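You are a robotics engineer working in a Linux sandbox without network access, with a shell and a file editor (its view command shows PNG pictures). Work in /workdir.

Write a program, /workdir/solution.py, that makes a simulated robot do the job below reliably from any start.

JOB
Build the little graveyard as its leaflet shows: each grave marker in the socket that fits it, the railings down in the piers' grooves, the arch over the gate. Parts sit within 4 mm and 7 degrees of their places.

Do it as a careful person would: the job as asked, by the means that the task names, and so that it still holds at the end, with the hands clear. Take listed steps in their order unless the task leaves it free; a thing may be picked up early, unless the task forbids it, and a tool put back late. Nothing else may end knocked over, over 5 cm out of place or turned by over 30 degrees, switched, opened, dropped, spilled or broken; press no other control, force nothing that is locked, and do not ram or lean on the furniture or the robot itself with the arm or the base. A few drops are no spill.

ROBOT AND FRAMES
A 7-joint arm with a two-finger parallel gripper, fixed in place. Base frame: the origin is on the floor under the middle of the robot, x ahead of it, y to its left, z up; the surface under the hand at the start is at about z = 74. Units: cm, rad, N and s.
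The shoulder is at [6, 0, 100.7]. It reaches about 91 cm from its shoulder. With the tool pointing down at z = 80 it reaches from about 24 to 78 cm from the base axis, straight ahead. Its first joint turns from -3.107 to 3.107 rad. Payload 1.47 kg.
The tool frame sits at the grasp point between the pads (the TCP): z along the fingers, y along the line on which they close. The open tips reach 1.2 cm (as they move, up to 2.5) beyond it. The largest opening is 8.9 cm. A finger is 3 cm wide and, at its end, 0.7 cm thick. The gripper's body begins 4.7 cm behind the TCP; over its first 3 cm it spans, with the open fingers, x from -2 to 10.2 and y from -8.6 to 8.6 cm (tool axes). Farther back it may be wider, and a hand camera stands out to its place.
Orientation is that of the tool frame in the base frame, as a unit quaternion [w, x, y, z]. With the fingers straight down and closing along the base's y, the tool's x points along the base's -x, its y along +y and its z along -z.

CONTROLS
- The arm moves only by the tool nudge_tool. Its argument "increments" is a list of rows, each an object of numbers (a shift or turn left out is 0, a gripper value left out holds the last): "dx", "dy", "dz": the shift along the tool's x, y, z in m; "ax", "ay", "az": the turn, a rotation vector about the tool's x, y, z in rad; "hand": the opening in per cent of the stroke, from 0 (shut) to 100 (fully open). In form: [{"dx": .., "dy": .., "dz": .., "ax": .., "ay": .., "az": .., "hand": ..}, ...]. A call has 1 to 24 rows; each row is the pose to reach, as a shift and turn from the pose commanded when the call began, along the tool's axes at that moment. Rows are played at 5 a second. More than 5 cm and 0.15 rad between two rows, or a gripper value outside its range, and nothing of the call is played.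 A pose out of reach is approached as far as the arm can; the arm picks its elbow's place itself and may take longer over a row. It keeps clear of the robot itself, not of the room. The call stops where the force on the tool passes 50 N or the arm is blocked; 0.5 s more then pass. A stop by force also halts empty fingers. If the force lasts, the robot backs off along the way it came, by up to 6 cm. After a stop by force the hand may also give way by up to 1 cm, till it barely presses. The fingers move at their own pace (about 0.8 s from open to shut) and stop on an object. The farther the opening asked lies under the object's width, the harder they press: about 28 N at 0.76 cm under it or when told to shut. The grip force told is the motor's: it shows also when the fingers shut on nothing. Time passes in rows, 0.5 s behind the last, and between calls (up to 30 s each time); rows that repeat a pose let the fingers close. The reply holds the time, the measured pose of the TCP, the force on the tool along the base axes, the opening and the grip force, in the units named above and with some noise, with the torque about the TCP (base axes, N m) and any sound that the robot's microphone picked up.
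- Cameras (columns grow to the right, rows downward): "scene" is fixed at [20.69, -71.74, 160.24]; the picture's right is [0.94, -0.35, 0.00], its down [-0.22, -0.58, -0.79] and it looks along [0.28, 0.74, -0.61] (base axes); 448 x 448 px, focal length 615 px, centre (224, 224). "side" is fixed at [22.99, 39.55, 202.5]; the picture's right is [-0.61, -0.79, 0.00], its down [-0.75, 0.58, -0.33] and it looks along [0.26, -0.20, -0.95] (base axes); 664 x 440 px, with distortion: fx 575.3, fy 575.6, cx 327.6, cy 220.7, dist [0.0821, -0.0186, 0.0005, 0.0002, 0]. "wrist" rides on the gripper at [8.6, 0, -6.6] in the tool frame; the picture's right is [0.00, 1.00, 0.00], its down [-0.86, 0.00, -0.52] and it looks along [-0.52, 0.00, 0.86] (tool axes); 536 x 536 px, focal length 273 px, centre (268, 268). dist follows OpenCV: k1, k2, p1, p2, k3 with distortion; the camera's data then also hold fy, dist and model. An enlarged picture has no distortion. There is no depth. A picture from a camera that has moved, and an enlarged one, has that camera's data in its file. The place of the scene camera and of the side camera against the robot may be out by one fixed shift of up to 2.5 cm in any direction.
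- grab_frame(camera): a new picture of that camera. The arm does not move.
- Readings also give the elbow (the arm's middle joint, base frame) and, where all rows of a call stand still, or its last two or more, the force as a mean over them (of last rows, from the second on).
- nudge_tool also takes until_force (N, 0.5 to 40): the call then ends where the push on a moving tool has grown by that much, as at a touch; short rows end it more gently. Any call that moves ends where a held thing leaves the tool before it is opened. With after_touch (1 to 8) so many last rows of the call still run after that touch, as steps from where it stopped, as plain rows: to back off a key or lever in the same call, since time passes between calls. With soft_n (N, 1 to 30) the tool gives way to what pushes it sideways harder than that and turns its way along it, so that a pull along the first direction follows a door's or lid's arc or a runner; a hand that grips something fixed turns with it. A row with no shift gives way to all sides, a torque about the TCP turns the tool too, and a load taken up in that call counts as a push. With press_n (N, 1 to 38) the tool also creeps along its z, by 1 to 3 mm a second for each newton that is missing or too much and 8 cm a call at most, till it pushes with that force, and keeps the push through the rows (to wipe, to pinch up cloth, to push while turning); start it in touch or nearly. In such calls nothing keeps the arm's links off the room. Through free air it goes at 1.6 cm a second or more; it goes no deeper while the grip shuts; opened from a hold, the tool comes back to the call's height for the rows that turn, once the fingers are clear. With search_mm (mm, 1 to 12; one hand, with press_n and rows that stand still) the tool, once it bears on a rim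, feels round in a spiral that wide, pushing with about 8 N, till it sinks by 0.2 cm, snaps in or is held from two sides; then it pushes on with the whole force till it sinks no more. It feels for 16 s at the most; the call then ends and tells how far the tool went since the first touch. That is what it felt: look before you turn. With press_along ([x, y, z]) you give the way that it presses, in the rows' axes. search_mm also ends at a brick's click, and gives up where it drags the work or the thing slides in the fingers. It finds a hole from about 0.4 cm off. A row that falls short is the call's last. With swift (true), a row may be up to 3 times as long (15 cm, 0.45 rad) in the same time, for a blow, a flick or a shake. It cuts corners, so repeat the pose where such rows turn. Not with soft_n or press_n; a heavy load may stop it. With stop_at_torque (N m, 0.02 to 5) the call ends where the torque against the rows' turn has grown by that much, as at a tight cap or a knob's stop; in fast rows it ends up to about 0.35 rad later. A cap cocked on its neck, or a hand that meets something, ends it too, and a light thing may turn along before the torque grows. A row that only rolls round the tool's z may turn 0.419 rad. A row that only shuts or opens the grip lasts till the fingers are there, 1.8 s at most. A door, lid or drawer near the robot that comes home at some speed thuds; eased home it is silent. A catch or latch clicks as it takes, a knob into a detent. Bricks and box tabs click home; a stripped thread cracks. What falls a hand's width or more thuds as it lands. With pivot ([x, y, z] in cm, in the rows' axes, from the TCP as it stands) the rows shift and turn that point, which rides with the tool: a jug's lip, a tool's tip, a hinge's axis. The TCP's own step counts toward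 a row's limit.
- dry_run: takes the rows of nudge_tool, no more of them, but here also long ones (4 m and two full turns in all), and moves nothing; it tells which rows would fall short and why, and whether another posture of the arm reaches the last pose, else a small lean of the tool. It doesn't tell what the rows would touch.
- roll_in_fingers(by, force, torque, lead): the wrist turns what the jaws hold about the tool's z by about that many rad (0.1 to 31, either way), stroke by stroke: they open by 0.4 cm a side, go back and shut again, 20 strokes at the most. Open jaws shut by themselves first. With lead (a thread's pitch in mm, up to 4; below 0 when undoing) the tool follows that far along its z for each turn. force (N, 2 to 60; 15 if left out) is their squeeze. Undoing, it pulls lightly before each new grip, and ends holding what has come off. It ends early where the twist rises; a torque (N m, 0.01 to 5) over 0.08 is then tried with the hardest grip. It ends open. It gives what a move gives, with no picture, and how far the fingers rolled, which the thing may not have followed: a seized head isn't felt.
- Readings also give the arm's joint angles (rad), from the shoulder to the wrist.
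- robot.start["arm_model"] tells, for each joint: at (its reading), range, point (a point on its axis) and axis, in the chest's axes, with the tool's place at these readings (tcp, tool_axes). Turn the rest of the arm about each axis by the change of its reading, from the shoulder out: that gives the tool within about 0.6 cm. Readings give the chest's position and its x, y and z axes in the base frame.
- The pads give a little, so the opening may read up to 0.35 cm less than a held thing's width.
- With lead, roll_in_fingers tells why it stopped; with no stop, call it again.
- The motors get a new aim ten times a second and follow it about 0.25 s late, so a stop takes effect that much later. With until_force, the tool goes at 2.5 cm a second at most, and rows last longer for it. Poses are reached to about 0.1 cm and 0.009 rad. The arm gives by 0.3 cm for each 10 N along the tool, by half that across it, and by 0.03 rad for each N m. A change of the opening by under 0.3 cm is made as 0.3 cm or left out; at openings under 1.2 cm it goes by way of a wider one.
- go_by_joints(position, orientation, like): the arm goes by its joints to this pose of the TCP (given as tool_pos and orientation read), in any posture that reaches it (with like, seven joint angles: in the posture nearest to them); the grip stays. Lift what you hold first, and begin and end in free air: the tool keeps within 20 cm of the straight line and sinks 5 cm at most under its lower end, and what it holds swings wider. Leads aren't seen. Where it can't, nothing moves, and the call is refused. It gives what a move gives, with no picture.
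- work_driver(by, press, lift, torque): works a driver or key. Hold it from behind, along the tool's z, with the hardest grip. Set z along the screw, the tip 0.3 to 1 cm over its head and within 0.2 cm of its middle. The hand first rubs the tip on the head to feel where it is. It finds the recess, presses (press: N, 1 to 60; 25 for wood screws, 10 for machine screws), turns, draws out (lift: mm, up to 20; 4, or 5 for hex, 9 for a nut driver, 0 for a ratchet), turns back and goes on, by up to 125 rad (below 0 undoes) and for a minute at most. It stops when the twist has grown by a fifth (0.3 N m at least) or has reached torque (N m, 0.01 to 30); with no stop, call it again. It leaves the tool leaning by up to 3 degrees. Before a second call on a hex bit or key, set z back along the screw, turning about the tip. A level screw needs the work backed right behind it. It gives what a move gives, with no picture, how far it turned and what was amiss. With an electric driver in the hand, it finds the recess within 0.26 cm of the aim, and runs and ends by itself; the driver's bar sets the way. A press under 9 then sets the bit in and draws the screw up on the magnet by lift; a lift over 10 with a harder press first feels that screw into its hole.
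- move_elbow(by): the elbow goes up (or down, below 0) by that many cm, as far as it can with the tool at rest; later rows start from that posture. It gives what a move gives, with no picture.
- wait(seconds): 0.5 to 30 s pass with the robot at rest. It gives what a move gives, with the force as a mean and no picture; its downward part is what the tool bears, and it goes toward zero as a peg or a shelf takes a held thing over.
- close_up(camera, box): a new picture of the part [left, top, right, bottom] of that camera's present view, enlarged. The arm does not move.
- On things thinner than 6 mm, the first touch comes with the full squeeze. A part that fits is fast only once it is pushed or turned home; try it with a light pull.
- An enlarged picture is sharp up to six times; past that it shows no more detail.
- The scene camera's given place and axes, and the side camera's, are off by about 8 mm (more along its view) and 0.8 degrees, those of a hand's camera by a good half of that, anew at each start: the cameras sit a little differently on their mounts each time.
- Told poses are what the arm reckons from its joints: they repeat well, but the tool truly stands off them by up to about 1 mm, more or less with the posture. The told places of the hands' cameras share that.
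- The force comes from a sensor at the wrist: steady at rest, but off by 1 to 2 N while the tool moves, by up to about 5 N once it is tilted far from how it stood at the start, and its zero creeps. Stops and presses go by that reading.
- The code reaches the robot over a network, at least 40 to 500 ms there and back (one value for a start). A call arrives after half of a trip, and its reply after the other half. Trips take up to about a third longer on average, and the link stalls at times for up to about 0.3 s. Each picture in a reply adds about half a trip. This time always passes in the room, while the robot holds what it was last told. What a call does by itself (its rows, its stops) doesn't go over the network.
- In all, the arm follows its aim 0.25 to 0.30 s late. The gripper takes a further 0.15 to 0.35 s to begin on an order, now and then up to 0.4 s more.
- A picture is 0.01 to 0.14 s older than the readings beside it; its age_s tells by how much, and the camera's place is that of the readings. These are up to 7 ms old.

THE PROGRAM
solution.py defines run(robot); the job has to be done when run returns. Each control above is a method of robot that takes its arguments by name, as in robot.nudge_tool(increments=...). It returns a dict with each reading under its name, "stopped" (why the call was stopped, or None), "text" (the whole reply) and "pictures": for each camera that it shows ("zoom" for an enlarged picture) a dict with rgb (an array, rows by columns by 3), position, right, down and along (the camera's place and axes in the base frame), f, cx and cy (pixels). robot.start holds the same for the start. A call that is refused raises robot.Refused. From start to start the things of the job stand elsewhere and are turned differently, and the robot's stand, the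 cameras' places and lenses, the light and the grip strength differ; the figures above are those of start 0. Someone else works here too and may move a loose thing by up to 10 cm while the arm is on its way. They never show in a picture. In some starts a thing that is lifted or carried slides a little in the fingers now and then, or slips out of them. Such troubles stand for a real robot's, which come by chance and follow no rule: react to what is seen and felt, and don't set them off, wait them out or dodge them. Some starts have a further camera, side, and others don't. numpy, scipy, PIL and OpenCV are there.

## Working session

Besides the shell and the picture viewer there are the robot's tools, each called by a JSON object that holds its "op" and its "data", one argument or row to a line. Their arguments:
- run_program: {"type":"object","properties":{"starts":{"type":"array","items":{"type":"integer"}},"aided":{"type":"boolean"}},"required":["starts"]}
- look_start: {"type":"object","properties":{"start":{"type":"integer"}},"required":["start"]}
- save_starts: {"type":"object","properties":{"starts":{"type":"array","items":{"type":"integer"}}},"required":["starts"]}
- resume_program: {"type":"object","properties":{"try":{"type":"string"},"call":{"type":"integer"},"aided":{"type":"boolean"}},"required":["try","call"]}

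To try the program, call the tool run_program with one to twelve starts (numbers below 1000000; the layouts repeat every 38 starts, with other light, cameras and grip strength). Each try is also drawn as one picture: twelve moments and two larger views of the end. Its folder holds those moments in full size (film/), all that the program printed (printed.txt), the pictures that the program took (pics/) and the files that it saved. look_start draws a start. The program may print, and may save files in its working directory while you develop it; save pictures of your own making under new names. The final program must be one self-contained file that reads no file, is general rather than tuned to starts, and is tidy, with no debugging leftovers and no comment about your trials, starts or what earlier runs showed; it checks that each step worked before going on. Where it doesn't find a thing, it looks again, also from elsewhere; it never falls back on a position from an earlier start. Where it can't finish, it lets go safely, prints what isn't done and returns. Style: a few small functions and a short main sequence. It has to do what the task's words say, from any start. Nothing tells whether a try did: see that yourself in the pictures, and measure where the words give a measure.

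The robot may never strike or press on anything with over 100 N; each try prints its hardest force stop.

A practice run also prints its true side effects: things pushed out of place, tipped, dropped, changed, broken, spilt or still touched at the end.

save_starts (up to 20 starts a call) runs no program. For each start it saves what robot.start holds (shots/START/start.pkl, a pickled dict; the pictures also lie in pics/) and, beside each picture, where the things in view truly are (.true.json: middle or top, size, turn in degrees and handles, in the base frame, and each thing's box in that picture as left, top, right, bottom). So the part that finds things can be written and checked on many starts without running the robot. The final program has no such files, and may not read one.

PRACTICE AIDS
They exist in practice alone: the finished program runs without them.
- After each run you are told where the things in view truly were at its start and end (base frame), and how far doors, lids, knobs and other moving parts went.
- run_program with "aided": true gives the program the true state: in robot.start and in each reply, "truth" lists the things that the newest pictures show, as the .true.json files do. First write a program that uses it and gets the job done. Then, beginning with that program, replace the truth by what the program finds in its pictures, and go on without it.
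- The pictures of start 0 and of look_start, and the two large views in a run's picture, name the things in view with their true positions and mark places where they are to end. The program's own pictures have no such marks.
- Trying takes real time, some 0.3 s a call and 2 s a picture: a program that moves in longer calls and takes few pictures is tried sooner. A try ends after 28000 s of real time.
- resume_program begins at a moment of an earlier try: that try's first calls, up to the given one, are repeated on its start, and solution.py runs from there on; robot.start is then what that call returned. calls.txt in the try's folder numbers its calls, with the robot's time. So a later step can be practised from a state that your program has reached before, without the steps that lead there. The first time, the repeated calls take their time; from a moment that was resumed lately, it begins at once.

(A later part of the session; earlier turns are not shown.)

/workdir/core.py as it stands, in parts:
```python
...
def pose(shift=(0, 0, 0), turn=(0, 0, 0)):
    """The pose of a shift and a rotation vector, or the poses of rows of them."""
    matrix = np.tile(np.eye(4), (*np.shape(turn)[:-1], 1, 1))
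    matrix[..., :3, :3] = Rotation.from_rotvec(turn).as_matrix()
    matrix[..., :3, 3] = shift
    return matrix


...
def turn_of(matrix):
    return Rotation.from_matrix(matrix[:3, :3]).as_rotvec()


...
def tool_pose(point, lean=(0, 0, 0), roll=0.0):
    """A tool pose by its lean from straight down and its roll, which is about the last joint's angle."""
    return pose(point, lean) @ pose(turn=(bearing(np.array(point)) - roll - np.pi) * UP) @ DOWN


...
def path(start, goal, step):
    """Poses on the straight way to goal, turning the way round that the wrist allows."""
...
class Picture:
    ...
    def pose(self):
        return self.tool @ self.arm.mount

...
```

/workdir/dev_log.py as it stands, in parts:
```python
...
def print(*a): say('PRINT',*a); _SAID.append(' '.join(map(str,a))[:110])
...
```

```bash
cd /workdir && cat src/h_work.py
```

```text
# ---------------------------------------------------------------- the work

ROUNDS, MOVES, STALLS = 20, 25, 4
PECKS = (0, 0, 0.08, -0.08, 0.16, -0.16, 0.25, -0.25)


def confirm(arm, scene, part, slack):
    """Measures a resting part in a new picture; it may be off by slack."""
    pictures, spread = [arm.look(part.corners, 1 + slack)], (0.3, 0.3, 0.02, 0.004, 0.004, 0.05)
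    moves = grid(x=(slack, slack / 8), y=(slack, slack / 8), c=(slack / 4, slack / 16))
    if lay(part, pictures, scene.things(part), pose(part.centre), [grid(), moves], spread, 0.04) < 0.5:
        raise Trouble(f"the {part.kind.name} is not where it was")


def deepen(arm, plan):
    """Sinks the fingertips as far as the top under them allows once they have closed."""
    advance = (tip_reach(plan.opening) - tip_reach(plan.width)) * arm.pose[2, 2]
    before = arm.pose
    arm.feel(raised(arm.aimed, -0.25 - advance), force=3, step=0.05)
    arm.move(raised(arm.pose, advance + 0.04))
    plan.hold = plan.hold @ inv(before) @ arm.pose


def pick(arm, scene, part, plan):
    """Takes the part and lifts it; the grasp counts as a miss till the fingers hold it."""
    scene.misses.append(part.pose @ plan.approach)
    arm.travel(way_out(scene, part.pose @ plan.approach)[-1], opening=plan.opening)
    confirm(arm, scene, part, 0.4)
    way = way_out(scene, part.pose @ plan.approach)
    arm.move(way[-1])
    arm.feel(*way[::-1])
    if norm((arm.pose - way[0])[:3, 3]) > 0.5:
        raise Trouble(f"the fingers met something at the {part.kind.name}")
    confirm(arm, scene, part, 0.2)
    arm.move(part.pose @ plan.approach)
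    if plan.depth < 0.5:
        deepen(arm, plan)
    arm.grip(0)
    if not plan.fits(arm.opening):
        arm.grip(plan.opening)
        raise Trouble(f"the {part.kind.name} was not gripped")
    scene.misses.pop()
    part.pose = arm.pose @ inv(plan.hold)
    arm.move(*way_out(scene, arm.aimed, part))


def sight(arm, scene, part, plan):
    """Measures how the part sits in the fingers, where it may have slid and turned; returns the picture."""
    part.pose = arm.pose @ inv(plan.hold)
    picture = arm.look(part.corners, 1.5)
    pads = arm.pose @ pose((tip_reach(plan.width) - plan.depth) * UP, (0, np.arctan2(*-arm.pose[2, [0, 2]]), 0))
    searches = [grid(), raised(grid(z=(1, 0.05), b=(0.2, 0.015)), 0.5)]
    if plan.depth < 0.5 or plan.lean:
        searches.append(grid(x=(0.4, 0.1), z=(0.4, 0.1), b=(0.3, 0.02)))
    if lay(part, [picture], scene.things(part), pads, searches, (0.03, 0.04, 0.1, 0.006, 0.01, 0.01), 0.06) < 0.4:
        raise Trouble(f"the {part.kind.name} does not show in the fingers")
    plan.hold = inv(part.pose) @ picture.tool
    return picture


def aim(scene, part, plan, picture):
    """The part's goal as it shows in the picture, free of the arm's own error."""
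    site = scene.fixed()[:2] + [replace(other) for other in scene.parts if other is not part and scene.built(other)]
    fit(site, [picture], [part, *site], plan.goal, (0.1, 0.1, 0.01, 1e-4, 1e-4, 5e-4), 0.15)
    return site[0].pose @ inv(scene.ground.pose) @ plan.goal


def lower(arm, plan, goal, height, force, step):
    """Lowers the held part till it is that high over goal or is stopped; returns how high it then is."""
    arm.feel(raised(goal, height) @ plan.hold, force=force, step=step)
    if not plan.fits(arm.opening):
        raise Trouble("the part left the fingers")
    return (arm.pose @ inv(plan.hold) - goal)[2, 3]


def enter(arm, scene, part, plan, entry, goal):
    """Leads the part into the guide that it meets at that height; returns its goal as last seen."""
    force = 12 if plan.width > 0.8 and plan.depth > 0.5 else 6
    for peck in PECKS:
        lower(arm, plan, goal, entry + 0.4, 5, 0.5)
        if entry == plan.entries[0] or part.kind is RAILING:
            goal = aim(scene, part, plan, sight(arm, scene, part, plan))
        shifted = pose(peck * unit(arm.pose[:3, 0] * (1, 1, 0))) @ goal
        lower(arm, plan, shifted, entry + 0.3, 5, 0.1)
        if lower(arm, plan, shifted, entry - 0.9, force, 0.1) < entry - 0.5:
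            return shifted
    raise Trouble(f"the {part.kind.name} does not go in")


def put(arm, scene, part, plan):
    arm.travel(way_out(scene, plan.goal @ plan.hold, Thing(part.shape, plan.goal))[-1])
    if not plan.rough:
        sight(arm, scene, part, plan)
    goal, force = plan.goal, 10 if plan.entries and plan.depth > 0.5 else 4
    for entry in plan.entries:
        goal = enter(arm, scene, part, plan, entry, goal)
    if min(plan.entries, default=np.inf) > 2:
        lower(arm, plan, goal, 0.5, force, 0.3)
    lower(arm, plan, goal, -0.7, force, 0.1)
    arm.grip(plan.width + 1.0)
    part.pose = plan.goal
    arm.move(*way_out(scene, arm.aimed))


def check_seat(arm, scene, part):
    goal, pictures, spread = part.pose, [arm.look(part.corners, 2)], (0.05, 0.05, 0.03, 0.01, 0.01, 0.02)
    beside = grid(x=(0.2, 0.05), y=(0.2, 0.05))
    above = raised(grid(x=(0.1, 0.05), y=(0.1, 0.05), z=(0.55, 0.05)), 1.25)
    if lay(part, pictures, scene.things(part), goal, [beside, above], spread, 0.04) < 0.45 or not part.sits_at(goal, 0.35):
        raise Trouble(f"the {part.kind.name} does not sit in its place")
    part.pose = goal


def check_station(arm, scene, part):
    scene.parts.remove(part)
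    examine(arm, scene, [part.kind], part.centre)
    if scene.lacks(part.kind):
        raise Trouble(f"the {part.kind.name} is not where it was put")


def build(arm, scene):
    """Builds in the parts as they are due; one that cannot go straight in is first put where it is handier."""
    for _ in range(MOVES):
        if not (move := next_move(scene)):
            break
        part, plan = move
        pick(arm, scene, part, plan)
        put(arm, scene, part, plan)
        check = check_seat if scene.built(part) else check_station
        check(arm, scene, part)


def let_go(arm, scene):
    """Sets down on the mat whatever the fingers hold, and brings the open hand up."""
    if arm.shut:
        arm.grip(0)
    if arm.shut and arm.opening > 0.15:
        spot = max((scene.at(x, MAT_Y, TABLE_TOP)[:3, 3] for x in MAT_XS),
                   key=lambda spot: min([12] + [norm(part.centre - spot) for part in scene.parts]))
        low = upright(*spot, bearing(spot) - bearing(arm.pose[:3, 3])) @ pose(-arm.pose[:3, 3]) @ arm.pose
        low = raised(low, spot[2] + 0.2 - hand_at(low, arm.opening).bottom)
        arm.travel(within_reach(raised(low, 21)))
        arm.feel(raised(low, 15), low, force=4, step=0.3)
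    arm.grip(min(STROKE, arm.opening + 1))
    arm.nudge(way_out(scene, arm.pose), 3.5)


def run(robot):
    arm, stalls = Arm(robot), 0
    scene = find_ground(arm)
    if not scene:
        print("Not done: the graveyard's ground was not found, so nothing is built.")
        return
    for _ in range(ROUNDS):
        with attempt(robot):
            let_go(arm, scene)
            scene = survey(arm, scene)
            if not due(scene):
                return
            build(arm, scene)
            stalls += bool(due(scene))
        if stalls == STALLS:
            break
    with attempt(robot):
        let_go(arm, scene)
    print("Not done:", ", ".join(kind.name for kind in KINDS if scene.free(scene.places(kind))))
```

```bash
cd /workdir && cat src/f_plan.py
```

```text
# ---------------------------------------------------------------- planning

TILTS = pose(turn=np.outer(np.radians(np.arange(-180, 180, 10)), ACROSS))
LEANS = np.radians([0, -10, 10, -20, 20])
PAD_SPOTS = [(0, 1.0), (0, 0.5), (0, 0.2)]
PAD_SPOTS += [(side * aside, depth) for aside, depth in ((0.9, 0.55), (1.15, 0.35), (1.32, 0.17)) for side in SIDES]
PLAY, LEAST_GAP, GOOD_GAP = 1.4, 0.2, 0.65
STANDING = [upright(0, 0, 0, yaw) for yaw in (0, np.pi / 2)]
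ON_EDGE, FLAT = [[upright(0, 0, 0, yaw) @ pose(turn=np.pi / 2 * LENGTHWISE) @ posture
                  for yaw in (-np.pi / 2, 0, np.pi / 2)] for posture in STANDING[::-1]]


@dataclass
class Plan:
    hold: np.ndarray    # the tool's pose in the frame of the held part
    width: float
    opening: float      # before the fingers close
    depth: float        # so far the fingertips reach past the grip's point
    lean: float         # by so much the closing fingers tip the part
    rough: bool
    cost: float
    goal: np.ndarray = None
    entries: list = None

    def fits(self, opening):
        """Tells whether fingers that stop at this opening hold the part."""
        return 0.85 * self.width - 0.2 < opening < self.width + 0.2

    @cached_property
    def approach(self):
        """The tool's pose in the frame of the part before the fingers close."""
        pads = pose((tip_reach(self.width) - self.depth) * UP)
        return self.hold @ pads @ pose(turn=(self.lean, 0, 0)) @ inv(pads)


@lru_cache(None)
def grasps(kind):
    """All ways to hold a part, as plans that still lack a goal."""
    found = []
    for (rank, (direction, width, point)), (aside, depth) in product(enumerate(kind.grips), PAD_SPOTS):
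        frames = pose(point) @ aligned(ACROSS, direction) @ np.vstack([TILTS, TILTS @ pose(turn=np.pi * UP)])
        holds = frames @ pose((aside, 0, depth - tip_reach(width)))
        leans = LEANS if width < 2.1 and depth > 0.5 else LEANS[:1]
        plays = (PLAY, PLAY / 2) if 3 < width < 7 else (PLAY,)
        rough = rank >= len(kind.grips) - kind.rough
        for hold, lean, play in product(holds, leans, plays):
            cost = 0.15 * rank + 0.7 * (1 / depth - 1) + 4 * abs(lean) + PLAY - play
            found.append(Plan(hold, width, min(STROKE, width + play + 5 * abs(lean)), depth, lean, rough, cost))
    return found


def way_out(scene, tool, held=None):
    """Poses from tool up to the carrying height; an empty hand first backs off along its fingers."""
    tops = [scene.ground.pose[2, 3] + 9.3] + [part.corners[:, 2].max() for part in scene.parts if scene.built(part)]
    rise = max(3.0, max(tops) + 1.7 - min(hand_at(tool, 2).bottom, held.bottom if held else np.inf))
    back = np.zeros(3) if held else tool[:3, 2] * (-1, -1, 0) / max(-tool[2, 2], 0.5)
    return [within_reach(pose(height * UP + min(height, 4) * back) @ tool)
            for height in np.linspace(0, rise, int(rise / 1.5) + 2)]


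def gaps(scene, part, place, tool, plan):
    """Yields the clearances on the ways to and from tool, with the part resting at place and with it held.

    The fingertips may come down to the fixed tops, and the part may start in touch with others.
    """
    fixed = [Thing(thing.shape, raised(thing.pose, -0.3)) for thing in scene.fixed()]
    others, resting = [other for other in scene.parts if other is not part], Thing(part.shape, place)
    yield from map(hand_at(tool, plan.opening).gap, [*fixed, resting, *others])
    yield from map(hand_at(tool, plan.width).gap, [*fixed, *others])
    yield GOOD_GAP * (hand_at(plan.hold, plan.width + 0.4).gap(Thing(part.shape, np.eye(4))) > 0)
    for empty in way_out(scene, tool)[1:]:
        yield from map(hand_at(empty, plan.opening).gap, [*fixed, resting, *others])
    loose = [other for other in scene.loose() if other is not part]
    for loaded in way_out(scene, tool, resting):
        yield from map(hand_at(loaded, plan.width).gap, [*fixed, *others])
        held = Thing(part.shape, loaded @ inv(plan.hold))
        yield from (held.gap(other) + 0.4 * (place is part.pose) for other in loose)


def room(scene, part, place, tool, plan, wanted):
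    """The least of those clearances; it stops at one that is less than wanted."""
    least = GOOD_GAP
    for gap in gaps(scene, part, place, tool, plan):
        least = min(least, gap)
        if least < wanted:
            break
    return least


def strain(tools):
    """For each pose, a cost for leaning and for nearing the limits of the arm."""
    lean, roll = lean_and_roll(tools)
    lean, spare = norm(lean, axis=-1), spare_reach(tools)
    roll = abs(roll) + 0.6 * np.maximum(0, lean - 0.4)
    radius = norm(wrist_at(tools)[..., :2], axis=-1)
    cost = lean + np.maximum(0, [lean - 0.5, roll - 2, 0.2 * (2.5 - spare), 0.15 * (22 - radius)]).sum(0)
    return np.where((spare > 0.8) & (radius > 17) & (roll < 2.75) & (lean < 1.12), cost, np.inf)


def best_plan(scene, part, places, entries):
    """The best way to bring the part to a free one of the places, or None."""
    firm = scene.holds(part)
    plans = [plan for plan in grasps(part.kind)
             if (part.pose @ plan.approach)[2, 2] < -0.4 and not (firm and plan.lean) and not (entries and plan.rough)]
    goals = [place @ turn for place in scene.free(places) for turn in part.kind.turns]
    picks = part.pose @ [plan.approach for plan in plans]
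    puts = np.reshape(goals, (-1, 1, 4, 4)) @ [plan.hold for plan in plans]
    low_camera = 2 * np.maximum(0, -puts[..., 2, 0] - 0.4)
    tried = sum((norm((picks - miss)[:, :3, 3], axis=1) < 1.5) & (abs(picks[:, :3, 1] @ miss[:3, 1]) > 0.9)
                for miss in scene.misses)
    costs = [plan.cost for plan in plans] + strain(picks) + strain(puts) + low_camera + np.where(tried < 3, tried, np.inf)
    best, lowest, rooms = None, 100.0, {}
    for g, p in zip(*np.unravel_index(np.argsort(costs, axis=None, kind="stable"), costs.shape)):
        wanted = max(LEAST_GAP, GOOD_GAP - (lowest - 0.1 - costs[g, p]) / 4)
        if wanted > GOOD_GAP:
            break
        if p not in rooms:
            rooms[p] = room(scene, part, part.pose, picks[p], plans[p], wanted)
        if rooms[p] >= wanted:
            release = replace(plans[p], opening=min(STROKE, plans[p].width + PLAY))
            least = min(rooms[p], room(scene, part, goals[g], puts[g, p], release, wanted))
            if least >= wanted:
                best = replace(plans[p], goal=goals[g], entries=entries)
                lowest = costs[g, p] + 4 * (GOOD_GAP - least)
    return best


def due(scene):
    """The kinds of the first step of the leaflet that is not done."""
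    steps = ([kind for kind in step if scene.free(scene.places(kind))] for step in STEPS)
    return next(filter(None, steps), [])


def way_in(scene, part):
    """The plan that builds the part in, if it is due and there is one."""
    return part.kind in due(scene) and best_plan(scene, part, scene.places(part.kind), part.kind.entries)


def way_up(scene, part):
    """The plan that stands the part in a holder or on the mat or, if it is there, brings it nearer."""
    kind = part.kind
    places, entries = (scene.holders(kind), [HOLDER]) if kind in THIN else (scene.on_mat(kind, STANDING), [])
    if any(part.sits_at(place, 1.0) for place in places):
        places = [place for place in places if norm(place[:2, 3]) < norm(part.pose[:2, 3]) - 3]
    return best_plan(scene, part, places, entries)


def way_down(scene, part):
    """The plan that lays the part on the mat so that it can be stood up from there."""
    places = scene.on_mat(part.kind, FLAT + ON_EDGE if part.kind in STOUT else FLAT)
    places = [place for place in places if not part.sits_at(place, 1.0)]
    while plan := best_plan(scene, part, places, []):
        lying = replace(part, pose=plan.goal)
        if way_up(scene.without([part]), lying):
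            return plan
        places = [place for place in places if not lying.sits_at(place)]


def way_aside(scene, part):
    """The plan that puts the part where it is handier, if there is one."""
    return way_up(scene, part) or ((part.toppled or scene.astray(part)) and way_down(scene, part))


def way_clear(scene, part):
    """A loose part or a marker that bars the way to the part, and the plan that puts it aside."""
    near = [other for other in scene.without([part]).parts
            if norm(other.centre - part.centre) < 14 and (other.kind in MARKERS or not scene.built(other))]
    near.sort(key=lambda other: norm(other.centre - part.centre))
    plans = {other: plan for other in near if (plan := way_up(scene, other) or way_down(scene, other))}
    for group in [[other] for other in plans] + [list(plans)]:
        if group and way_aside(scene.without(group), part):
            return group[0], plans[group[0]]
    return None, None


def errands(scene):
    """Yields parts with their plans: first for those that have fallen, then for those that are due."""
    loose = sorted(scene.loose(), key=lambda part: part.kind not in due(scene))
    fallen = list(filter(scene.astray, loose))
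    for parts in (fallen, [part for part in loose if part.kind in due(scene) and part not in fallen]):
        for way, part in product((way_in, way_aside), parts):
            yield part, way(scene, part)
        yield from (way_clear(scene, part) for part in parts)


def next_move(scene):
    """The most pressing part that can be taken and its plan, or None."""
    return next(((part, plan) for part, plan in errands(scene) if plan), None) if due(scene) else None
```

```bash
cd /workdir && ls runs | tail -5; ls runs/023* ; ls runs/023*/* | head -40; cat dev_log.py; cat dev_lay.py; cat build.sh; cat ed.py
```

```text
023_start55
023_start56
023_start58
023_start59
023_start60
runs/023_start54:
calls.txt
film
film.png
log.pkl
log.txt
pics
printed.txt
solution.py

runs/023_start55:
calls.txt
film
film.png
log.pkl
log.txt
pics
printed.txt
solution.py

runs/023_start56:
calls.txt
film
film.png
log.pkl
log.txt
pics
printed.txt
solution.py

runs/023_start58:
calls.txt
film
film.png
log.pkl
log.txt
pics
printed.txt
solution.py

runs/023_start59:
calls.txt
film
film.png
log.pkl
log.txt
pics
printed.txt
solution.py

runs/023_start60:
calls.txt
film
film.png
log.pkl
log.txt
pics
printed.txt
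solution.py
runs/023_start54/calls.txt
runs/023_start54/film.png
runs/023_start54/log.pkl
runs/023_start54/log.txt
runs/023_start54/printed.txt
runs/023_start54/solution.py
runs/023_start55/calls.txt
runs/023_start55/film.png
runs/023_start55/log.pkl
runs/023_start55/log.txt
runs/023_start55/printed.txt
runs/023_start55/solution.py
runs/023_start56/calls.txt
runs/023_start56/film.png
runs/023_start56/log.pkl
runs/023_start56/log.txt
runs/023_start56/printed.txt
runs/023_start56/solution.py
runs/023_start58/calls.txt
runs/023_start58/film.png
runs/023_start58/log.pkl
runs/023_start58/log.txt
runs/023_start58/printed.txt
runs/023_start58/solution.py
runs/023_start59/calls.txt
runs/023_start59/film.png
runs/023_start59/log.pkl
runs/023_start59/log.txt
runs/023_start59/printed.txt
runs/023_start59/solution.py
runs/023_start60/calls.txt
runs/023_start60/film.png
runs/023_start60/log.pkl
runs/023_start60/log.txt
runs/023_start60/printed.txt
runs/023_start60/solution.py

runs/023_start54/film:
00_0s.png
01_36s.png


import os, pickle, time, inspect, builtins
np.set_printoptions(suppress=True,linewidth=200)
_N=[0]; _fit=fit; _LOG=[]; _TR=[None]; _OUT=open('log.txt','w'); _T0=time.time()
_NAMES={'grave cross':CROSS,'pointed obelisk':OBELISK,'round headstone':HEADSTONE,'tall gate pier':TALL_PIER,'short corner pier':SHORT_PIER,'fence railing':RAILING,'graveyard gate':GATE,'gate arch':ARCH}
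def say(*a): builtins.print(*a,file=_OUT,flush=True)
_SAID=[]
def print(*a): say('PRINT',*a); _SAID.append(' '.join(map(str,a))[:110])
def _true(part):
    T=[t for t in (_TR[0] or []) if _NAMES.get(t['name']) is part.kind]
    if not T: return ''
    t=min(T,key=lambda t:norm(np.array(t['centre'])-part.centre))
    return f"| true-est {(np.array(t['centre'])-part.centre).round(2)} tilt {t.get('tilt')} est {np.degrees(np.arccos(np.clip(part.pose[2,2],-1,1))):.1f} yaw {(t['yaw']-np.degrees(np.arctan2(part.pose[1,0],part.pose[0,0]))+30)%60-30:.0f}"
def fit(things,pictures,others,frame,spread,*a,**k):
    who=inspect.stack()[1].function
    if who=='lay': who=inspect.stack()[2].function
    before=things[0].pose.copy()
    r=_fit(things,pictures,others,frame,spread,*a,**k)
    d=inv(frame)@things[0].pose@inv(before)@frame
    name=things[0].kind.name if isinstance(things[0],Part) else 'site'
    if who!='measure': say(f'   fit p{len(_LOG)-1} {who} {name} share {r:.2f} d {d[:3,3].round(2)} {np.degrees(turn_of(d)).round(1)} at {things[0].pose[:3,3].round(2)}',_true(things[0]) if name!='site' and who!='measure' else '')
    if who!='measure': _LOG[-1].setdefault('fits',[]).append((who,name,before,things[0].pose.copy(),r,[(o.kind.name,o.pose) for o in others if isinstance(o,Part)]))
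    return r
_pinit=Picture.__init__
def _pi(self,data,arm):
    _pinit(self,data,arm)
    _LOG.append(dict(tool=arm.pose,opening=arm.opening,mount=arm.mount,who=[f.function for f in inspect.stack()[2:6]],t=arm.t,truth=_TR[0],data={k:(cv2.imencode('.png',v)[1] if k=='rgb' else v) for k,v in data.items()}))
Picture.__init__=_pi
_nudge=Arm.nudge
def _nu(self,goals,step,opening=None,rest=0,**o):
    r=_nudge(self,goals,step,opening,rest,**o)
    e=(self.pose-goals[-1])[:3,3]
    say(f'  t{self.t:.0f} c{_N[0]} {inspect.stack()[2].function} op {opening} uf {o.get("until_force")} -> {self.pose[:3,3].round(2)} err {e.round(2)} rot {np.degrees(norm(turn_of(inv(self.pose)@goals[-1]))):.1f} F {self.force.round(1)} w {self.opening:.2f} q3567 {np.array(self.joints)[[2,4,5,6]].round(1)}','TOUCH' if r and 'as much as was asked' in r else r or '',self.snd)
    return r
Arm.nudge=_nu
_read=Arm.read
def _re(self,reply):
    self.t=reply.get('t',0); self.snd=reply.get('heard','')
    return _read(self,reply)
Arm.read=_re
_sight=sight
def sight(arm,scene,part,plan):
    h=plan.hold.copy()
    try: return _sight(arm,scene,part,plan)
    finally:
        d=inv(h)@plan.hold
        say('   slide',(-d[:3,3]).round(2),np.degrees(-turn_of(d)).round(1),_true(part))
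        if norm(d[:3,3])>.15: _SAID.append(f'slide {part.kind.name} {(-d[:3,3]).round(1)} {np.degrees(-turn_of(d)).round()}')
_lower=lower
def lower(arm,plan,goal,height,force,step):
    h=_lower(arm,plan,goal,height,force,step); say(f'   lower to {height:.2f} got {h:.2f}')
    if h>height+.4 and height>-.5: _SAID.append(f'rim{h:.1f}')
    return h
_pick=pick
def pick(arm,scene,part,plan):
    f=lambda t:f"lean {np.degrees(norm(lean_and_roll(t)[0])):.0f} roll {lean_and_roll(t)[1]:.1f} cam {t[2,0]:.1f}"
    tier='A' if any(norm((plan.goal-p)[:3,3])<.1 for p in scene.places(part.kind)) else 'B' if plan.goal[2,2]>.9 else 'D'
    tilt=np.degrees(np.arccos(np.clip(part.pose[2,2],-1,1)))
    say('==',part.kind.name,tier,part.centre.round(1),f'tilt {tilt:.0f} w',plan.width,'d',plan.depth,'tip',round(plan.lean,2),'pick',f(part.pose@plan.approach),'put',f(plan.goal@plan.hold),'goal',plan.goal[:3,3].round(1),'call',_N[0],f'[{time.time()-_T0:.0f}s]')
    _SAID.append(part.kind.name[:3].upper()+(f'({tier} t{tilt:.0f} w{plan.width} d{plan.depth})' if tier!='A' or tilt>8 else ''))
    return _pick(arm,scene,part,plan)
_survey=survey
def survey(arm,scene):
    say('== survey call',_N[0],f'[{time.time()-_T0:.0f}s]')
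    scene=_survey(arm,scene)
    for p in scene.parts: say('  FOUND',p.kind.name,p.centre.round(2),'up',p.pose[2,:3].round(2),'built' if scene.built(p) else '',_true(p))
    _SAID.append(f'S{len(scene.parts)}/{sum(map(scene.built,scene.parts))}')
    return scene
_recognise=recognise
def recognise(scene,pictures):
    _recognise(scene,pictures)
    _LOG[-1]['scene']=(scene.ground.pose,scene.grass,len(pictures),[(p.kind.name,p.pose) for p in scene.parts])
_sift=sift
def sift(scene,parts,pictures):
    p,v=_sift(scene,parts,pictures); say(f'   sift p{len(_LOG)-1} {inspect.stack()[1].function} {p.kind.name} {v:.2f} at {p.centre.round(1)}',_true(p)); return p,v
class _Robot:
    def __init__(s,r): s.r=r; s.start=r.start if 'wrist' in r.start.get('pictures',{}) else {**r.start,**r.grab_frame(camera='wrist')}; s.Refused=r.Refused
    def __getattr__(s,n):
        def f(**k):
            _N[0]+=1
            r=getattr(s.r,n)(**k)
            if r.get('truth') and r.get('pictures'): _TR[0]=r['truth']
            return r
        return f
_run=run
def run(robot):
    try: _run(_Robot(robot))
    except Exception:
        import traceback; say(traceback.format_exc()); _SAID.append('CRASH '+traceback.format_exc()[-300:])
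    pickle.dump(_LOG,open('log.pkl','wb')); builtins.print('; '.join(_SAID),f'[{time.time()-_T0:.0f}s]')


_build=build; _LAID=[]
def build(arm,scene):
    """practice only: first lay the arch and one thin part flat"""
    if not _LAID:
        rng=np.random.default_rng(int(abs(scene.grass.astype(float)).sum()*1e6))
        skip=any(p.kind is CROSS and norm(p.centre[:2]-(31.4,-19.3))<1 for p in scene.parts)
        _LAID.append([] if skip else [ARCH,THIN[rng.integers(2)]])
    while _LAID[0]:
        kind=_LAID[0].pop(0)
        for part in [p for p in scene.parts if p.kind is kind]:
            plan=way_down(scene,part)
            if plan:
                pick(arm,scene,part,plan); put(arm,scene,part,plan); check_station(arm,scene,part); break
    return _build(arm,scene)
#!/bin/bash
# usage: build.sh [tail files]   -> solution.py ; core.py is always the clean program
cd /workdir; cat src/[a-z]_*.py > core.py; cat core.py "$@" > solution.py
def sub(f,a,b):
    f='/workdir/src/'+[x for x in __import__('os').listdir('/workdir/src') if x.startswith(f)][0] if len(f)==1 else f
    s=open(f).read(); assert s.count(a)==1,(f,s.count(a),a); open(f,'w').write(s.replace(a,b))
```

```bash
cd /workdir && cat src/a_geometry.py src/c_hand.py
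```

```text
"""Builds the little graveyard in the order of its leaflet.

Every part is known as a set of convex solids. The wrist camera finds the parts by colour and
outline, and measures them by laying their edges onto those in enlarged pictures. Grasps are
chosen for reach and clearance, and each part is aimed by sight and pushed home by feel.
Lengths are in cm, and a pose is a 4 x 4 matrix.
"""
from contextlib import contextmanager
from dataclasses import dataclass, replace
from functools import cached_property, lru_cache
from itertools import product

import cv2
import numpy as np
from numpy.linalg import inv, norm
from scipy import ndimage
from scipy.optimize import least_squares
from scipy.spatial import ConvexHull
from scipy.spatial.transform import Rotation


class Trouble(Exception):
    """A step did not work out."""


@contextmanager
def attempt(robot):
    """Ends the steps within at the first one that fails, and prints why it did."""
    try:
        yield
    except (Trouble, robot.Refused) as trouble:
        print(trouble)


# ---------------------------------------------------------------- geometry

UP = np.array([0.0, 0.0, 1.0])
RANDOM = np.random.default_rng(0)


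def pose(shift=(0, 0, 0), turn=(0, 0, 0)):
    """The pose of a shift and a rotation vector, or the poses of rows of them."""
    matrix = np.tile(np.eye(4), (*np.shape(turn)[:-1], 1, 1))
    matrix[..., :3, :3] = Rotation.from_rotvec(turn).as_matrix()
    matrix[..., :3, 3] = shift
    return matrix


def upright(x, y, z, yaw=0.0):
    return pose((x, y, z), yaw * UP)


def aligned(source, target):
    """The least turn that takes one direction to another."""
    return pose(turn=Rotation.align_vectors([target], [source])[0].as_rotvec())


def raised(matrix, height):
    return pose(height * UP) @ matrix


def turn_of(matrix):
    return Rotation.from_matrix(matrix[:3, :3]).as_rotvec()


def apply(matrix, points):
    """The points moved by a pose, or by each of several."""
    shift = matrix[:3, 3] if matrix.ndim == 2 else matrix[:, None, :3, 3]
    return np.asarray(points, float) @ np.swapaxes(matrix[..., :3, :3], -1, -2) + shift


def unit(vectors):
    return vectors / np.maximum(norm(vectors, axis=-1, keepdims=True), 1e-9)


def in_chunks(function, rows, size=2000):
    """The function's values for many rows, worked out a few at a time to spare memory."""
    return np.concatenate([function(rows[i:i + size]) for i in range(0, len(rows), size)])


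def rect(width, depth, x=0.0, y=0.0):
    return np.array([(-1, -1), (1, -1), (1, 1), (-1, 1)]) * (width / 2, depth / 2) + (x, y)


def polygon(radius, corners, x=0.0, y=0.0):
    angles = np.arange(corners) * 2 * np.pi / corners
    return np.c_[x + radius * np.cos(angles), y + radius * np.sin(angles)]


def stack(*levels):
    """The corners of a solid, from pairs of an outline and its height."""
    return np.vstack([np.c_[outline, np.full(len(outline), z)] for outline, z in levels])


def block(width, depth, bottom, top, x=0.0, y=0.0, bevel=0.0):
    outline = rect(width, depth, x, y)
    cap = rect(width - 2 * bevel, depth - 2 * bevel, x, y)
    return stack((outline, bottom), (outline, top - bevel), (cap, top))


def slab(profile, thickness):
    return np.array([(x, side * thickness / 2, z) for x, z in profile for side in (-1, 1)])


def hull_edges(hull):
    """Yields both ends of each edge of a convex solid and the normals of its two faces."""
    normals = hull.equations[:, :3]
    for face, neighbours in enumerate(hull.neighbors):
        for other in neighbours[neighbours > face]:
            if normals[face] @ normals[other] < 0.9995:
                ends = np.intersect1d(hull.simplices[face], hull.simplices[other])
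                yield *hull.points[ends], normals[face], normals[other]


class Shape:
    """Convex solids with points along their edges; marks are outlines drawn at z = 0."""

    def __init__(self, solids, marks=(), step=0.15):
        hulls = [ConvexHull(solid) for solid in solids]
        faces = [np.unique(hull.equations.round(5), axis=0) for hull in hulls]
        self.planes = np.array([np.resize(f, (max(map(len, faces)), 4)) for f in faces])
        self.corners = np.vstack(solids)
        self.centre = (self.corners.min(0) + self.corners.max(0)) / 2
        self.extent = self.corners.max(0) - self.centre
        self.radius = norm(self.corners - self.centre, axis=1).max()
        edges = [edge for hull in hulls for edge in hull_edges(hull)]
        for mark in marks:
            ends = stack((mark, 0))
            edges += [(a, b, UP, -UP) for a, b in zip(ends, np.roll(ends, 1, 0))]
        samples = []
        for a, b, first, second in edges:
            count = max(1, round(norm(b - a) / step))
            samples += [(a + (b - a) * (i + 0.5) / count, unit(b - a), first, second)
                        for i in range(count)]
        samples = np.array(samples)
        touching = (self.distances(samples[:, 0]) < 0.02).sum(1)
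        self.points, self.along, *self.normals = samples[touching <= 1].transpose(1, 0, 2)
        self.skin = np.vstack([self.points, self.corners])

    @cached_property
    def probes(self):
        """Two sets of points: spread through the inside, and just outside."""
        points = self.centre + RANDOM.uniform(-1, 1, (20000, 3)) * (self.extent + 1)
        depth = in_chunks(self.distances, points).min(1)
        return np.array([points[depth < -0.08][:60], points[(depth > 0.5) & (depth < 1)][:60]])

    def distances(self, points):
        """How far each point lies outside each solid (at least; below zero inside)."""
        return (self.planes[..., :3] @ points.T + self.planes[..., 3:]).max(1).T

    def hides(self, eye, points):
        outside = (self.planes[..., :3] @ eye + self.planes[..., 3] + 0.01)[..., None]
        rate = self.planes[..., :3] @ (points - eye).T
        crossing = -outside / np.where(abs(rate) < 1e-9, 1e-9, rate)
        enter = np.where(rate < -1e-9, crossing, 0).max(1)
        leave = np.where(rate < -1e-9, 1, crossing).min(1)
        return ((enter > 0) & (enter < np.minimum(leave, 1))).any(0)

    def outline(self, eye):
        """Tells which edge points show from eye: the silhouette and the sharp creases."""
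        first, second = [(normal * unit(eye - self.points)).sum(1) for normal in self.normals]
        sharp = (self.normals[0] * self.normals[1]).sum(1) < 0.8
        shown = ((first > 0) != (second > 0)) | (sharp & (np.minimum(first, second) > 0.1))
        shown[shown] = ~self.hides(eye, self.points[shown])
        return shown


@dataclass(eq=False)
class Thing:
    shape: Shape
    pose: np.ndarray

    @property
    def centre(self):
        return apply(self.pose, self.shape.centre)

    @property
    def corners(self):
        return apply(self.pose, self.shape.corners)

    @property
    def bottom(self):
        return self.corners[:, 2].min()

    def hides(self, eye, points):
        rays = unit(points - eye)
        near = norm(np.cross(rays, self.centre - eye), axis=1) < self.shape.radius
        local = inv(self.pose)
        near[near] = self.shape.hides(apply(local, eye), apply(local, points[near]))
        return near

    def gap(self, other):
        """The clearance between two things, counted up to 1 cm."""
        least = 1.0
        for a, b in ((self, other), (other, self)):
            points = apply(inv(b.pose) @ a.pose, a.shape.skin)
            near = points[(abs(points - b.shape.centre) < b.shape.extent + 1).all(1)]
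            least = b.shape.distances(near).min(initial=least)
        return least


# ---------------------------------------------------------------- the hand and its reach

STROKE = 8.9
SHOULDER = np.array([6.0, 0.0, 100.7])
DOWN = pose(turn=(0, np.pi, 0))
CAMERA, GAZE = np.array([8.6, 0, -6.6]), np.array([-0.52, 0, 0.86])


def tip_reach(opening):
    """How far the fingertips reach beyond the TCP."""
    return np.sqrt(5.5 ** 2 - (opening / 2 - 0.9) ** 2) - 3.0


@lru_cache(None)
def hand_shape(opening):
    solids = [stack((rect(4.4, 9.8), -4.7), (rect(7.6, 9.8), -14)), block(8, 8, -26, -14),
              block(2.4, 3.4, -12.8, -8.2, -4.7), block(9.2, 3.4, -10.5, -6.7, 6.6)]
    tip = tip_reach(opening)
    for side in SIDES:
        def layer(thickness, back):
            return rect(3.0, thickness, 0, side * (opening + thickness) / 2), tip - back
        solids += [stack(layer(0.7, 0), layer(0.7, 4)), stack(layer(1.2, 1.6), layer(1.2, 4)),
                   stack(layer(1.8, 3.9), layer(4.2, 6.4), layer(4.2, 8))]
    return Shape(solids, step=0.4)


def hand_at(tool, opening):
    return Thing(hand_shape(round(opening, 1)), tool)


def bearing(point):
    return np.arctan2(point[..., 1] - SHOULDER[1], point[..., 0] - SHOULDER[0])


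def tool_pose(point, lean=(0, 0, 0), roll=0.0):
    """A tool pose by its lean from straight down and its roll, which is about the last joint's angle."""
    return pose(point, lean) @ pose(turn=(bearing(np.array(point)) - roll - np.pi) * UP) @ DOWN


def lean_and_roll(tool):
    x, z = tool[..., :3, 0], tool[..., :3, 2]
    lean = unit(np.cross(-UP, z)) * np.arccos(np.clip(-z[..., 2:], -1, 1))
    level = x + z * x[..., 2:] / np.maximum(1 - z[..., 2:], 1e-9)
    return lean, (bearing(tool[..., :3, 3]) - np.arctan2(level[..., 1], level[..., 0]) + np.pi) % (2 * np.pi) - np.pi


def wrist_at(tool):
    """The place of the wrist, counted from the shoulder."""
    return tool[..., :3, 3] - 24.7 * tool[..., :3, 2] - SHOULDER


def spare_reach(tool):
    """By how much the arm could still stretch at this pose."""
    z, wrist = tool[..., :3, 2], wrist_at(tool)
    return 64.9 - np.hypot((wrist * z).sum(-1), norm(np.cross(wrist, z), axis=-1) - 7.6)


def within_reach(tool):
    """The pose drawn toward the shoulder as far as the reach asks."""
    while spare_reach(tool) < 0.8:
        tool = pose(0.3 * unit((SHOULDER - tool[:3, 3]) * (1, 1, 0))) @ tool
    return tool


def viewpoint(target, distance, roll, lean=(0, 0, 0)):
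    """A tool pose from which the wrist camera looks at target."""
    return within_reach(tool_pose(target, lean, roll) @ pose(-CAMERA - distance * GAZE))


def path(start, goal, step):
    """Poses on the straight way to goal, turning the way round that the wrist allows."""
    ends = [np.r_[tool[:3, 3], np.hstack(lean_and_roll(tool))] for tool in (start, goal)]
    way = ends[1] - ends[0]
    turn = norm(way[3:6]) + abs(way[6]) + norm(way[:2]) / 25
    count = int(max(norm(way[:3]) / step, turn / 0.13)) + 1
    return [tool_pose(at[:3], at[3:6], at[6]) for at in np.linspace(*ends, count + 1)[1:]]
```

```bash
cd /workdir && grep -n "50\|force" runs/023_start58/log.txt | grep -i "stop\|passed\|50 N" | head; echo; n=$(grep -n "passed\|50 N" runs/023_start58/log.txt | head -1 | cut -d: -f1); sed -n "$((n-22)),$((n+12))p" runs/023_start58/log.txt | cut -c1-260; head -5 runs/023_start58/calls.txt | cut -c1-400
```

```text
231:  t631 c255 travel op 8.9 uf None -> [ 43.61 -15.73  78.17] err [-12.78 -43.   -20.22] rot 119.4 F [0.7 0.2 2.3] w 8.88 q3567 [ 0.3  0.7  1.2 -1.2] stopped in row 24: the force on the tool passed its limit at 50 N (the readings are from after the stop); the commanded pose is now the measured one 
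232:PRINT a move was stopped: stopped in row 24: the force on the tool passed its limit at 50 N (the readings are from after the stop); the commanded pose is now the measured one
326:  t903 c368 travel op None uf None -> [50.65 -7.76 92.8 ] err [-7.05  3.07 -0.01] rot 45.1 F [ 0.4  0.2 -0.5] w 0.00 q3567 [-0.5  1.3  0.1 -0.7] stopped in row 1: the held thing left the tool; the commanded pose is now the measured one thud
603:  t1373 c573 travel op None uf None -> [50.68  9.98 95.44] err [ 0.06  1.79 -0.05] rot 9.7 F [0.2 0.  0.5] w 0.00 q3567 [0.1 0.  1.1 1.6] stopped in row 15: the held thing left the tool; the commanded pose is now the measured one thud

  FOUND tall pier [60.84 25.5  80.3 ] up [0. 0. 1.]  | true-est [-0.04 -0.   -0.  ] tilt 0 est 0.2 yaw 0
  FOUND tall pier [ 60.32 -21.5   80.31] up [-0.  0.  1.]  | true-est [-0.02  0.   -0.01] tilt 0 est 0.1 yaw -0
  FOUND short pier [51.82 25.02 78.95] up [-0.01  0.    1.  ]  | true-est [-0.02 -0.02  0.05] tilt 0 est 0.5 yaw 0
  FOUND short pier [51.34 17.5  78.99] up [-0. -0.  1.]  | true-est [-0.04 -0.    0.01] tilt 0 est 0.2 yaw 0
  FOUND railing [69.28 18.48 77.55] up [ 0.   -0.01  1.  ]  | true-est [ 0.02  0.02 -0.15] tilt 0 est 0.6 yaw -1
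  FOUND railing [69.32  6.5  77.54] up [-0.  0.  1.]  | true-est [-0.02 -0.   -0.14] tilt 0 est 0.3 yaw 0
  FOUND cross [34.33  0.2  74.66] up [-0.01  1.   -0.06]  | true-est [-0.03 -0.    0.04] tilt 93 est 93.5 yaw -1
  FOUND obelisk [60.92 13.4  79.76] up [-0.  0.  1.]  | true-est [-0.02 -0.    0.04] tilt 0 est 0.2 yaw 0
  FOUND headstone [ 64.24 -26.11  78.25] up [0. 0. 1.]  | true-est [-0.04  0.01  0.05] tilt 0 est 0.1 yaw -0
  FOUND gate [37.85 -5.64 74.22] up [ 0. -1. -0.]  | true-est [ 0.05  0.14 -0.02] tilt 90 est 90.0 yaw 0
  FOUND arch [ 71.91 -14.    78.04] up [-0. -0.  1.]  | true-est [-0.01 -0.   -0.04] tilt 0 est 0.1 yaw -0
== cross A [34.3  0.2 74.7] tilt 94 w 1.2 d 0.35 tip 0.0 pick lean 44 roll 2.2 cam -0.7 put lean 50 roll -0.2 cam 0.8 goal [ 60.  -10.8  77.1] call 242 [514s]
  t609 c245 travel op 2.5999999999999996 uf None -> [31.45 -3.47 91.01] err [-0.03 -0.14  0.06] rot 0.5 F [ 0.4 -0.2 -0.3] w 2.56 q3567 [0.5 1.1 1.6 0.9]  
  t611 c247 move op None uf None -> [31.47 -3.36 91.02] err [-0.01 -0.03  0.07] rot 0.4 F [ 0.2 -0.2 -0.3] w 2.56 q3567 [0.5 1.1 1.6 0.9]  
   fit p73 confirm cross share 0.89 d [-0.01  0.01 -0.01] [-0.2 -0.  -0.2] at [35.92  2.13 74.8 ] | true-est [-0.02 -0.01  0.05] tilt 93 est 93.4 yaw -0
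   fit p73 confirm cross share 0.89 d [-0.01  0.01 -0.01] [-0.2 -0.  -0.2] at [35.92  2.13 74.8 ] | true-est [-0.02 -0.01  0.05] tilt 93 est 93.4 yaw -0
  t613 c249 move op None uf None -> [31.48 -3.26 90.94] err [0.03 0.02 0.  ] rot 0.2 F [ 0.4 -0.4 -0.2] w 2.56 q3567 [0.5 1.1 1.5 0.9]  
  t620 c251 pick op None uf 6.0 -> [33.54 -0.83 80.47] err [-0.32 -0.47  3.48] rot 0.2 F [ 0.2 -0.4 -0.3] w 2.56 q3567 [0.6 1.4 1.  0.6]  
PRINT the fingers met something at the cross
  t622 c252 let_go op 3.56 uf None -> [33.54 -0.84 80.47] err [-0.32 -0.48  3.48] rot 0.2 F [ 0.4 -0.4 -0.4] w 3.57 q3567 [0.6 1.4 1.  0.6]  
  t624 c253 run op None uf None -> [30.75 -4.22 89.24] err [-0.37 -0.45 -1.7 ] rot 0.1 F [ 0.3 -0.4 -0.6] w 3.57 q3567 [0.3 1.  1.3 0.9]  
== survey call 253 [522s]
  t631 c255 travel op 8.9 uf None -> [ 43.61 -15.73  78.17] err [-12.78 -43.   -20.22] rot 119.4 F [0.7 0.2 2.3] w 8.88 q3567 [ 0.3  0.7  1.2 -1.2] stopped in row 24: the force on the tool passed its limit at 50 N (the readings are from after the stop); the co
PRINT a move was stopped: stopped in row 24: the force on the tool passed its limit at 50 N (the readings are from after the stop); the commanded pose is now the measured one
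  t633 c256 let_go op 8.9 uf None -> [ 43.58 -15.76  78.2 ] err [-0.03 -0.03  0.03] rot 0.5 F [-0.7  0.2  3.7] w 8.88 q3567 [ 0.3  0.7  1.2 -1.2]  
  t636 c257 run op None uf None -> [ 41.92 -21.38  91.  ] err [-0.16 -0.17 -0.1 ] rot 0.7 F [ 0.  -0.3 -0.3] w 8.88 q3567 [ 0.2  0.7  1.5 -1.1]  
== survey call 257 [525s]
  t644 c259 travel op 8.9 uf None -> [55.88 27.16 98.72] err [-0.51 -0.11  0.33] rot 0.8 F [ 0.3 -0.1 -0.4] w 8.88 q3567 [ 0.9 -0.4  1.3 -1.1]  
  t645 c260 travel op 8.9 uf None -> [56.44 27.24 98.39] err [ 0.05 -0.03  0.  ] rot 0.3 F [ 0.4 -0.1 -0.1] w 8.88 q3567 [ 0.9 -0.4  1.3 -1.1]  
  t648 c262 move op None uf None -> [56.45 27.27 98.27] err [ 0.06 -0.   -0.12] rot 0.3 F [ 0.1  0.  -0.1] w 8.88 q3567 [ 0.2 -0.1  1.3 -1.3]  
  t653 c264 travel op 8.9 uf None -> [67.89 21.1  98.39] err [-0.03  0.02  0.  ] rot 0.1 F [ 0.1 -0.1 -0.3] w 8.88 q3567 [-0.   0.   1.4 -0. ]  
  t657 c266 travel op 8.9 uf None -> [62.58  9.07 98.33] err [ 0.02 -0.07 -0.06] rot 0.3 F [ 0.4  0.  -0.3] w 8.88 q3567 [-0.3  0.1  1.2  1.3]  
  t660 c268 travel op 8.9 uf None -> [ 58.89 -12.62  98.32] err [-0.06 -0.01 -0.07] rot 0.2 F [ 0.4  0.2 -0.3] w 8.88 q3567 [-0.5  0.1  1.2  1.2]  
  t662 c270 move op None uf None -> [ 59.   -12.64  98.42] err [ 0.05 -0.03  0.03] rot 0.2 F [ 0.3 -0.1 -0.3] w 8.88 q3567 [-0.5  0.1  1.2  1.2]  
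  t666 c272 travel op 8.9 uf None -> [68.35 -3.52 98.33] err [-0.05  0.04 -0.06] rot 0.4 F [ 0.2  0.  -0.2] w 8.88 q3567 [-0.2  0.1  1.4 -0.1]  
1 0.8 s nudge_tool
2 4.4 s go_by_joints
3 6.9 s nudge_tool
4 7.0 s close_up
5 9.0 s nudge_tool
```

```bash
cd /workdir && cat > dev_short.py <<'EOF'


def run(robot):
    s = robot.start
    print({k: v for k, v in s.items() if k not in ('pictures', 'truth', 'arm_model')})
    rows = lambda n, d: [dict(dz=d * (i + 1) / 100) for i in range(n)]
    w, x, y, z = s["orientation"]
    now = pose(s["tool_pos"], Rotation.from_quat([x, y, z, w]).as_rotvec())
    def go(goal, step, **o):
        nonlocal now
        ps = path(now, goal, step)[:24]
        R = [dict(zip(("dx", "dy", "dz", "ax", "ay", "az"), map(float, (*(inv(now) @ p)[:3, 3] / 100, *turn_of(inv(now) @ p))))) for p in ps]
        d = robot.dry_run(increments=R)
        print('DRY', {k: v for k, v in d.items() if k != 'pictures'})
        r = robot.nudge_tool(increments=R, **o)
        print('GOAL', ps[-1][:3, 3].round(2), len(ps), r['text'], [k for k in r])
        w, x, y, z = r["orientation"]
        now = pose(r["tool_pos"], Rotation.from_quat([x, y, z, w]).as_rotvec())
    go(pose((0, 0, -3)) @ now, 0.5, until_force=6)
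    go(pose((0, 0, 10)) @ now, 3.5)
    go(tool_pose((56, 27, 98), (0, 0, 0), -1.0), 3.5)
EOF
./build.sh dev_short.py; sed -n 246,258p runs/023_start58/calls.txt
```

```text
246 610.1 s move_elbow
247 611.4 s nudge_tool
248 611.5 s close_up
249 612.9 s nudge_tool
250 617.0 s nudge_tool
251 619.9 s nudge_tool
252 622.1 s nudge_tool
253 624.0 s nudge_tool
254 625.5 s nudge_tool
255 631.2 s nudge_tool
256 633.0 s nudge_tool
257 635.9 s nudge_tool
258 641.4 s nudge_tool
```

{"op": "resume_program", "data": {
  "try": "023_start58",
  "call": 251,
  "aided": true
}}

```text
start 58: the program ran to its end; ended at 629 s after 6 calls; force stops 0; side effects: none; picture: runs/024_start58/film.png
truly, at the start (base frame, cm): short corner pier middle [51.3, 17.5, 79.0], turned -90.0 degrees; tall gate pier middle [60.8, 25.5, 80.3], turned 0.0 degrees; tall gate pier middle [60.3, -21.5, 80.3], turned -90.0 degrees; short corner pier middle [51.8, 25.0, 79.0], turned 0.0 degrees; fence railing middle [69.3, 18.5, 77.4], turned -90.0 degrees; fence railing middle [69.3, 6.5, 77.4], turned -90.0 degrees; graveyard gate middle [69.3, -4.5, 78.6], turned -90.0 degrees; gate arch middle [71.9, -14.0, 78.0], turned 25.0 degrees; round headstone middle [64.2, -26.1, 78.3], turned 10.0 degrees; pointed obelisk middle [60.9, 13.4, 79.8], turned 149.0 degrees; grave cross middle [38.6, 4.6, 78.1], turned -34.0 degrees
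truly, at the end (base frame, cm): short corner pier middle [51.3, 17.5, 79.0], turned -90.0 degrees; tall gate pier middle [60.8, 25.5, 80.3], turned 0.0 degrees; tall gate pier middle [60.3, -21.5, 80.3], turned -90.0 degrees; short corner pier middle [51.8, 25.0, 79.0], turned 0.0 degrees; fence railing middle [69.3, 18.5, 77.4], turned -90.0 degrees; fence railing middle [69.3, 6.5, 77.4], turned -90.0 degrees; graveyard gate middle [37.9, -5.5, 74.2], turned 180.0 degrees; gate arch middle [71.9, -14.0, 78.0], turned 25.0 degrees; round headstone middle [64.2, -26.1, 78.3], turned 10.0 degrees; pointed obelisk middle [60.9, 13.4, 79.8], turned 149.0 degrees; grave cross middle [34.3, 0.2, 74.7], turned -40.0 degrees; graveyard ground middle [55.8, -3.0, 76.2], turned -90.0 degrees; little graveyard board middle [61.8, -3.0, 75.0], turned -90.0 degrees
y row is in reach': '', 'truth': [{'name': 'short corner pier', 'centre': [51.3, 17.5, 79.0], 'size': [2.0, 2.0, 8.2], 'yaw': -90.0, 'tilt': 0, 'foot_top_z': [74.9, 83.1]}, {'name': 'tall gate pier', 'centre': [60.8, 25.5, 80.3], 'size': [2.0, 2.0, 10.9], 'yaw': 0.0, 'tilt': 0, 'foot_top_z': [74.9, 85.8]}, {'name': 'tall gate pier', 'centre': [60.3, -21.5, 80.3], 'size': [2.0, 2.0, 10.9], 'yaw': -90.0, 'tilt': 0, 'foot_top_z': [74.9, 85.8]}, {'name': 'short corner pier', 'centre': [51.8, 25.0, 79.0], 'size': [2.0, 2.0, 8.2], 'yaw': 0.0, 'tilt': 0, 'foot_top_z': [74.9, 83.1]}, {'name': 'fence railing', 'centre': [69.3, 18.5, 77.4], 'size': [6.5, 0.5, 5.0], 'yaw': -90.0, 'tilt': 0, 'foot_top_z': [74.9, 79.9]}, {'name': 'fence railing', 'centre': [69.3, 6.5, 77.4], 'size': [6.5, 0.5, 5.0], 'yaw': -90.0, 'tilt': 0, 'foot_top_z': [74.9, 79.9]}, {'name': 'graveyard gate', 'centre': [37.9, -5.5, 74.2], 'size': [4.7, 0.5, 7.4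], 'yaw': 180.0, 'tilt': 90, 'foot_top_z': [74.0, 74.5]}, {'name': 'gate arch', 'centre': [71.9, -14.0, 78.0], 'size': [9.2, 2.0, 6.3], 'yaw': 25.0, 'tilt': 0, 'foot_top_z': [74.9, 81.2]}, {'name': 'round headstone', 'centre': [64.2, -26.1, 78.3], 'size': [3.6, 1.2, 6.8], 'yaw': 10.0, 'tilt': 0, 'foot_top_z': [74.9, 81.7]}, {'name': 'pointed obelisk', 'centre': [60.9, 13.4, 79.8], 'size': [3.0, 2.6, 9.8], 'yaw': 149.0, 'tilt': 0, 'foot_top_z': [74.9, 84.7]}, {'name': 'grave cross', 'centre': [34.3, 0.2, 74.7], 'size': [4.0, 1.6, 8.2], 'yaw': -40.0, 'tilt': 93, 'foot_top_z': [73.7, 75.7]}, {'name': 'graveyard ground', 'centre': [55.8, -3.0, 76.2], 'size': [26.0, 16.0, 2.6], 'yaw': -90.0, 'tilt': 0, 'foot_top_z': [74.9, 77.5]}, {'name': 'little graveyard board', 'centre': [61.8, -3.0, 75.0], 'size': [66.0, 30.0, 2.1], 'yaw': -90.0, 'tilt': 0, 'foot_top_z': [74.0, 76.1]}]}
GOAL [46.37 15.08 93.47] 24 t: 629.4
tool_pos: [46.34, 15.19, 93.48]
orientation: [-0.125, 0.987, -0.013, 0.101]
wrist_force: [0.0, 0.0, -0.3]
ft_torque: [-0.01, -0.02, -0.03]
width: 2.56
grasp_force: 0.0
joint angles: [-0.248, -0.295, 0.534, 2.482, 0.515, 0.707, -0.047]
elbow: [2.59, 3.59, 130.01]
joints allow a turn about the tool's z of: [3.491, -3.142]
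chest position: [0.0, 0.01, 100.72]
chest axes: [[1.0, 0.0, 0.0], [0.0, 1.0, 0.0], [0.0, 0.0, 1.0]] ['stopped', 'text', 't', 'tool_pos', 'orientation', 'wrist_force', 'ft_torque', 'width', 'grasp_force', 'joint angles', 'elbow', "joints allow a turn about the tool's z of", 'chest position', 'chest axes', 'truth', 'pictures']
```

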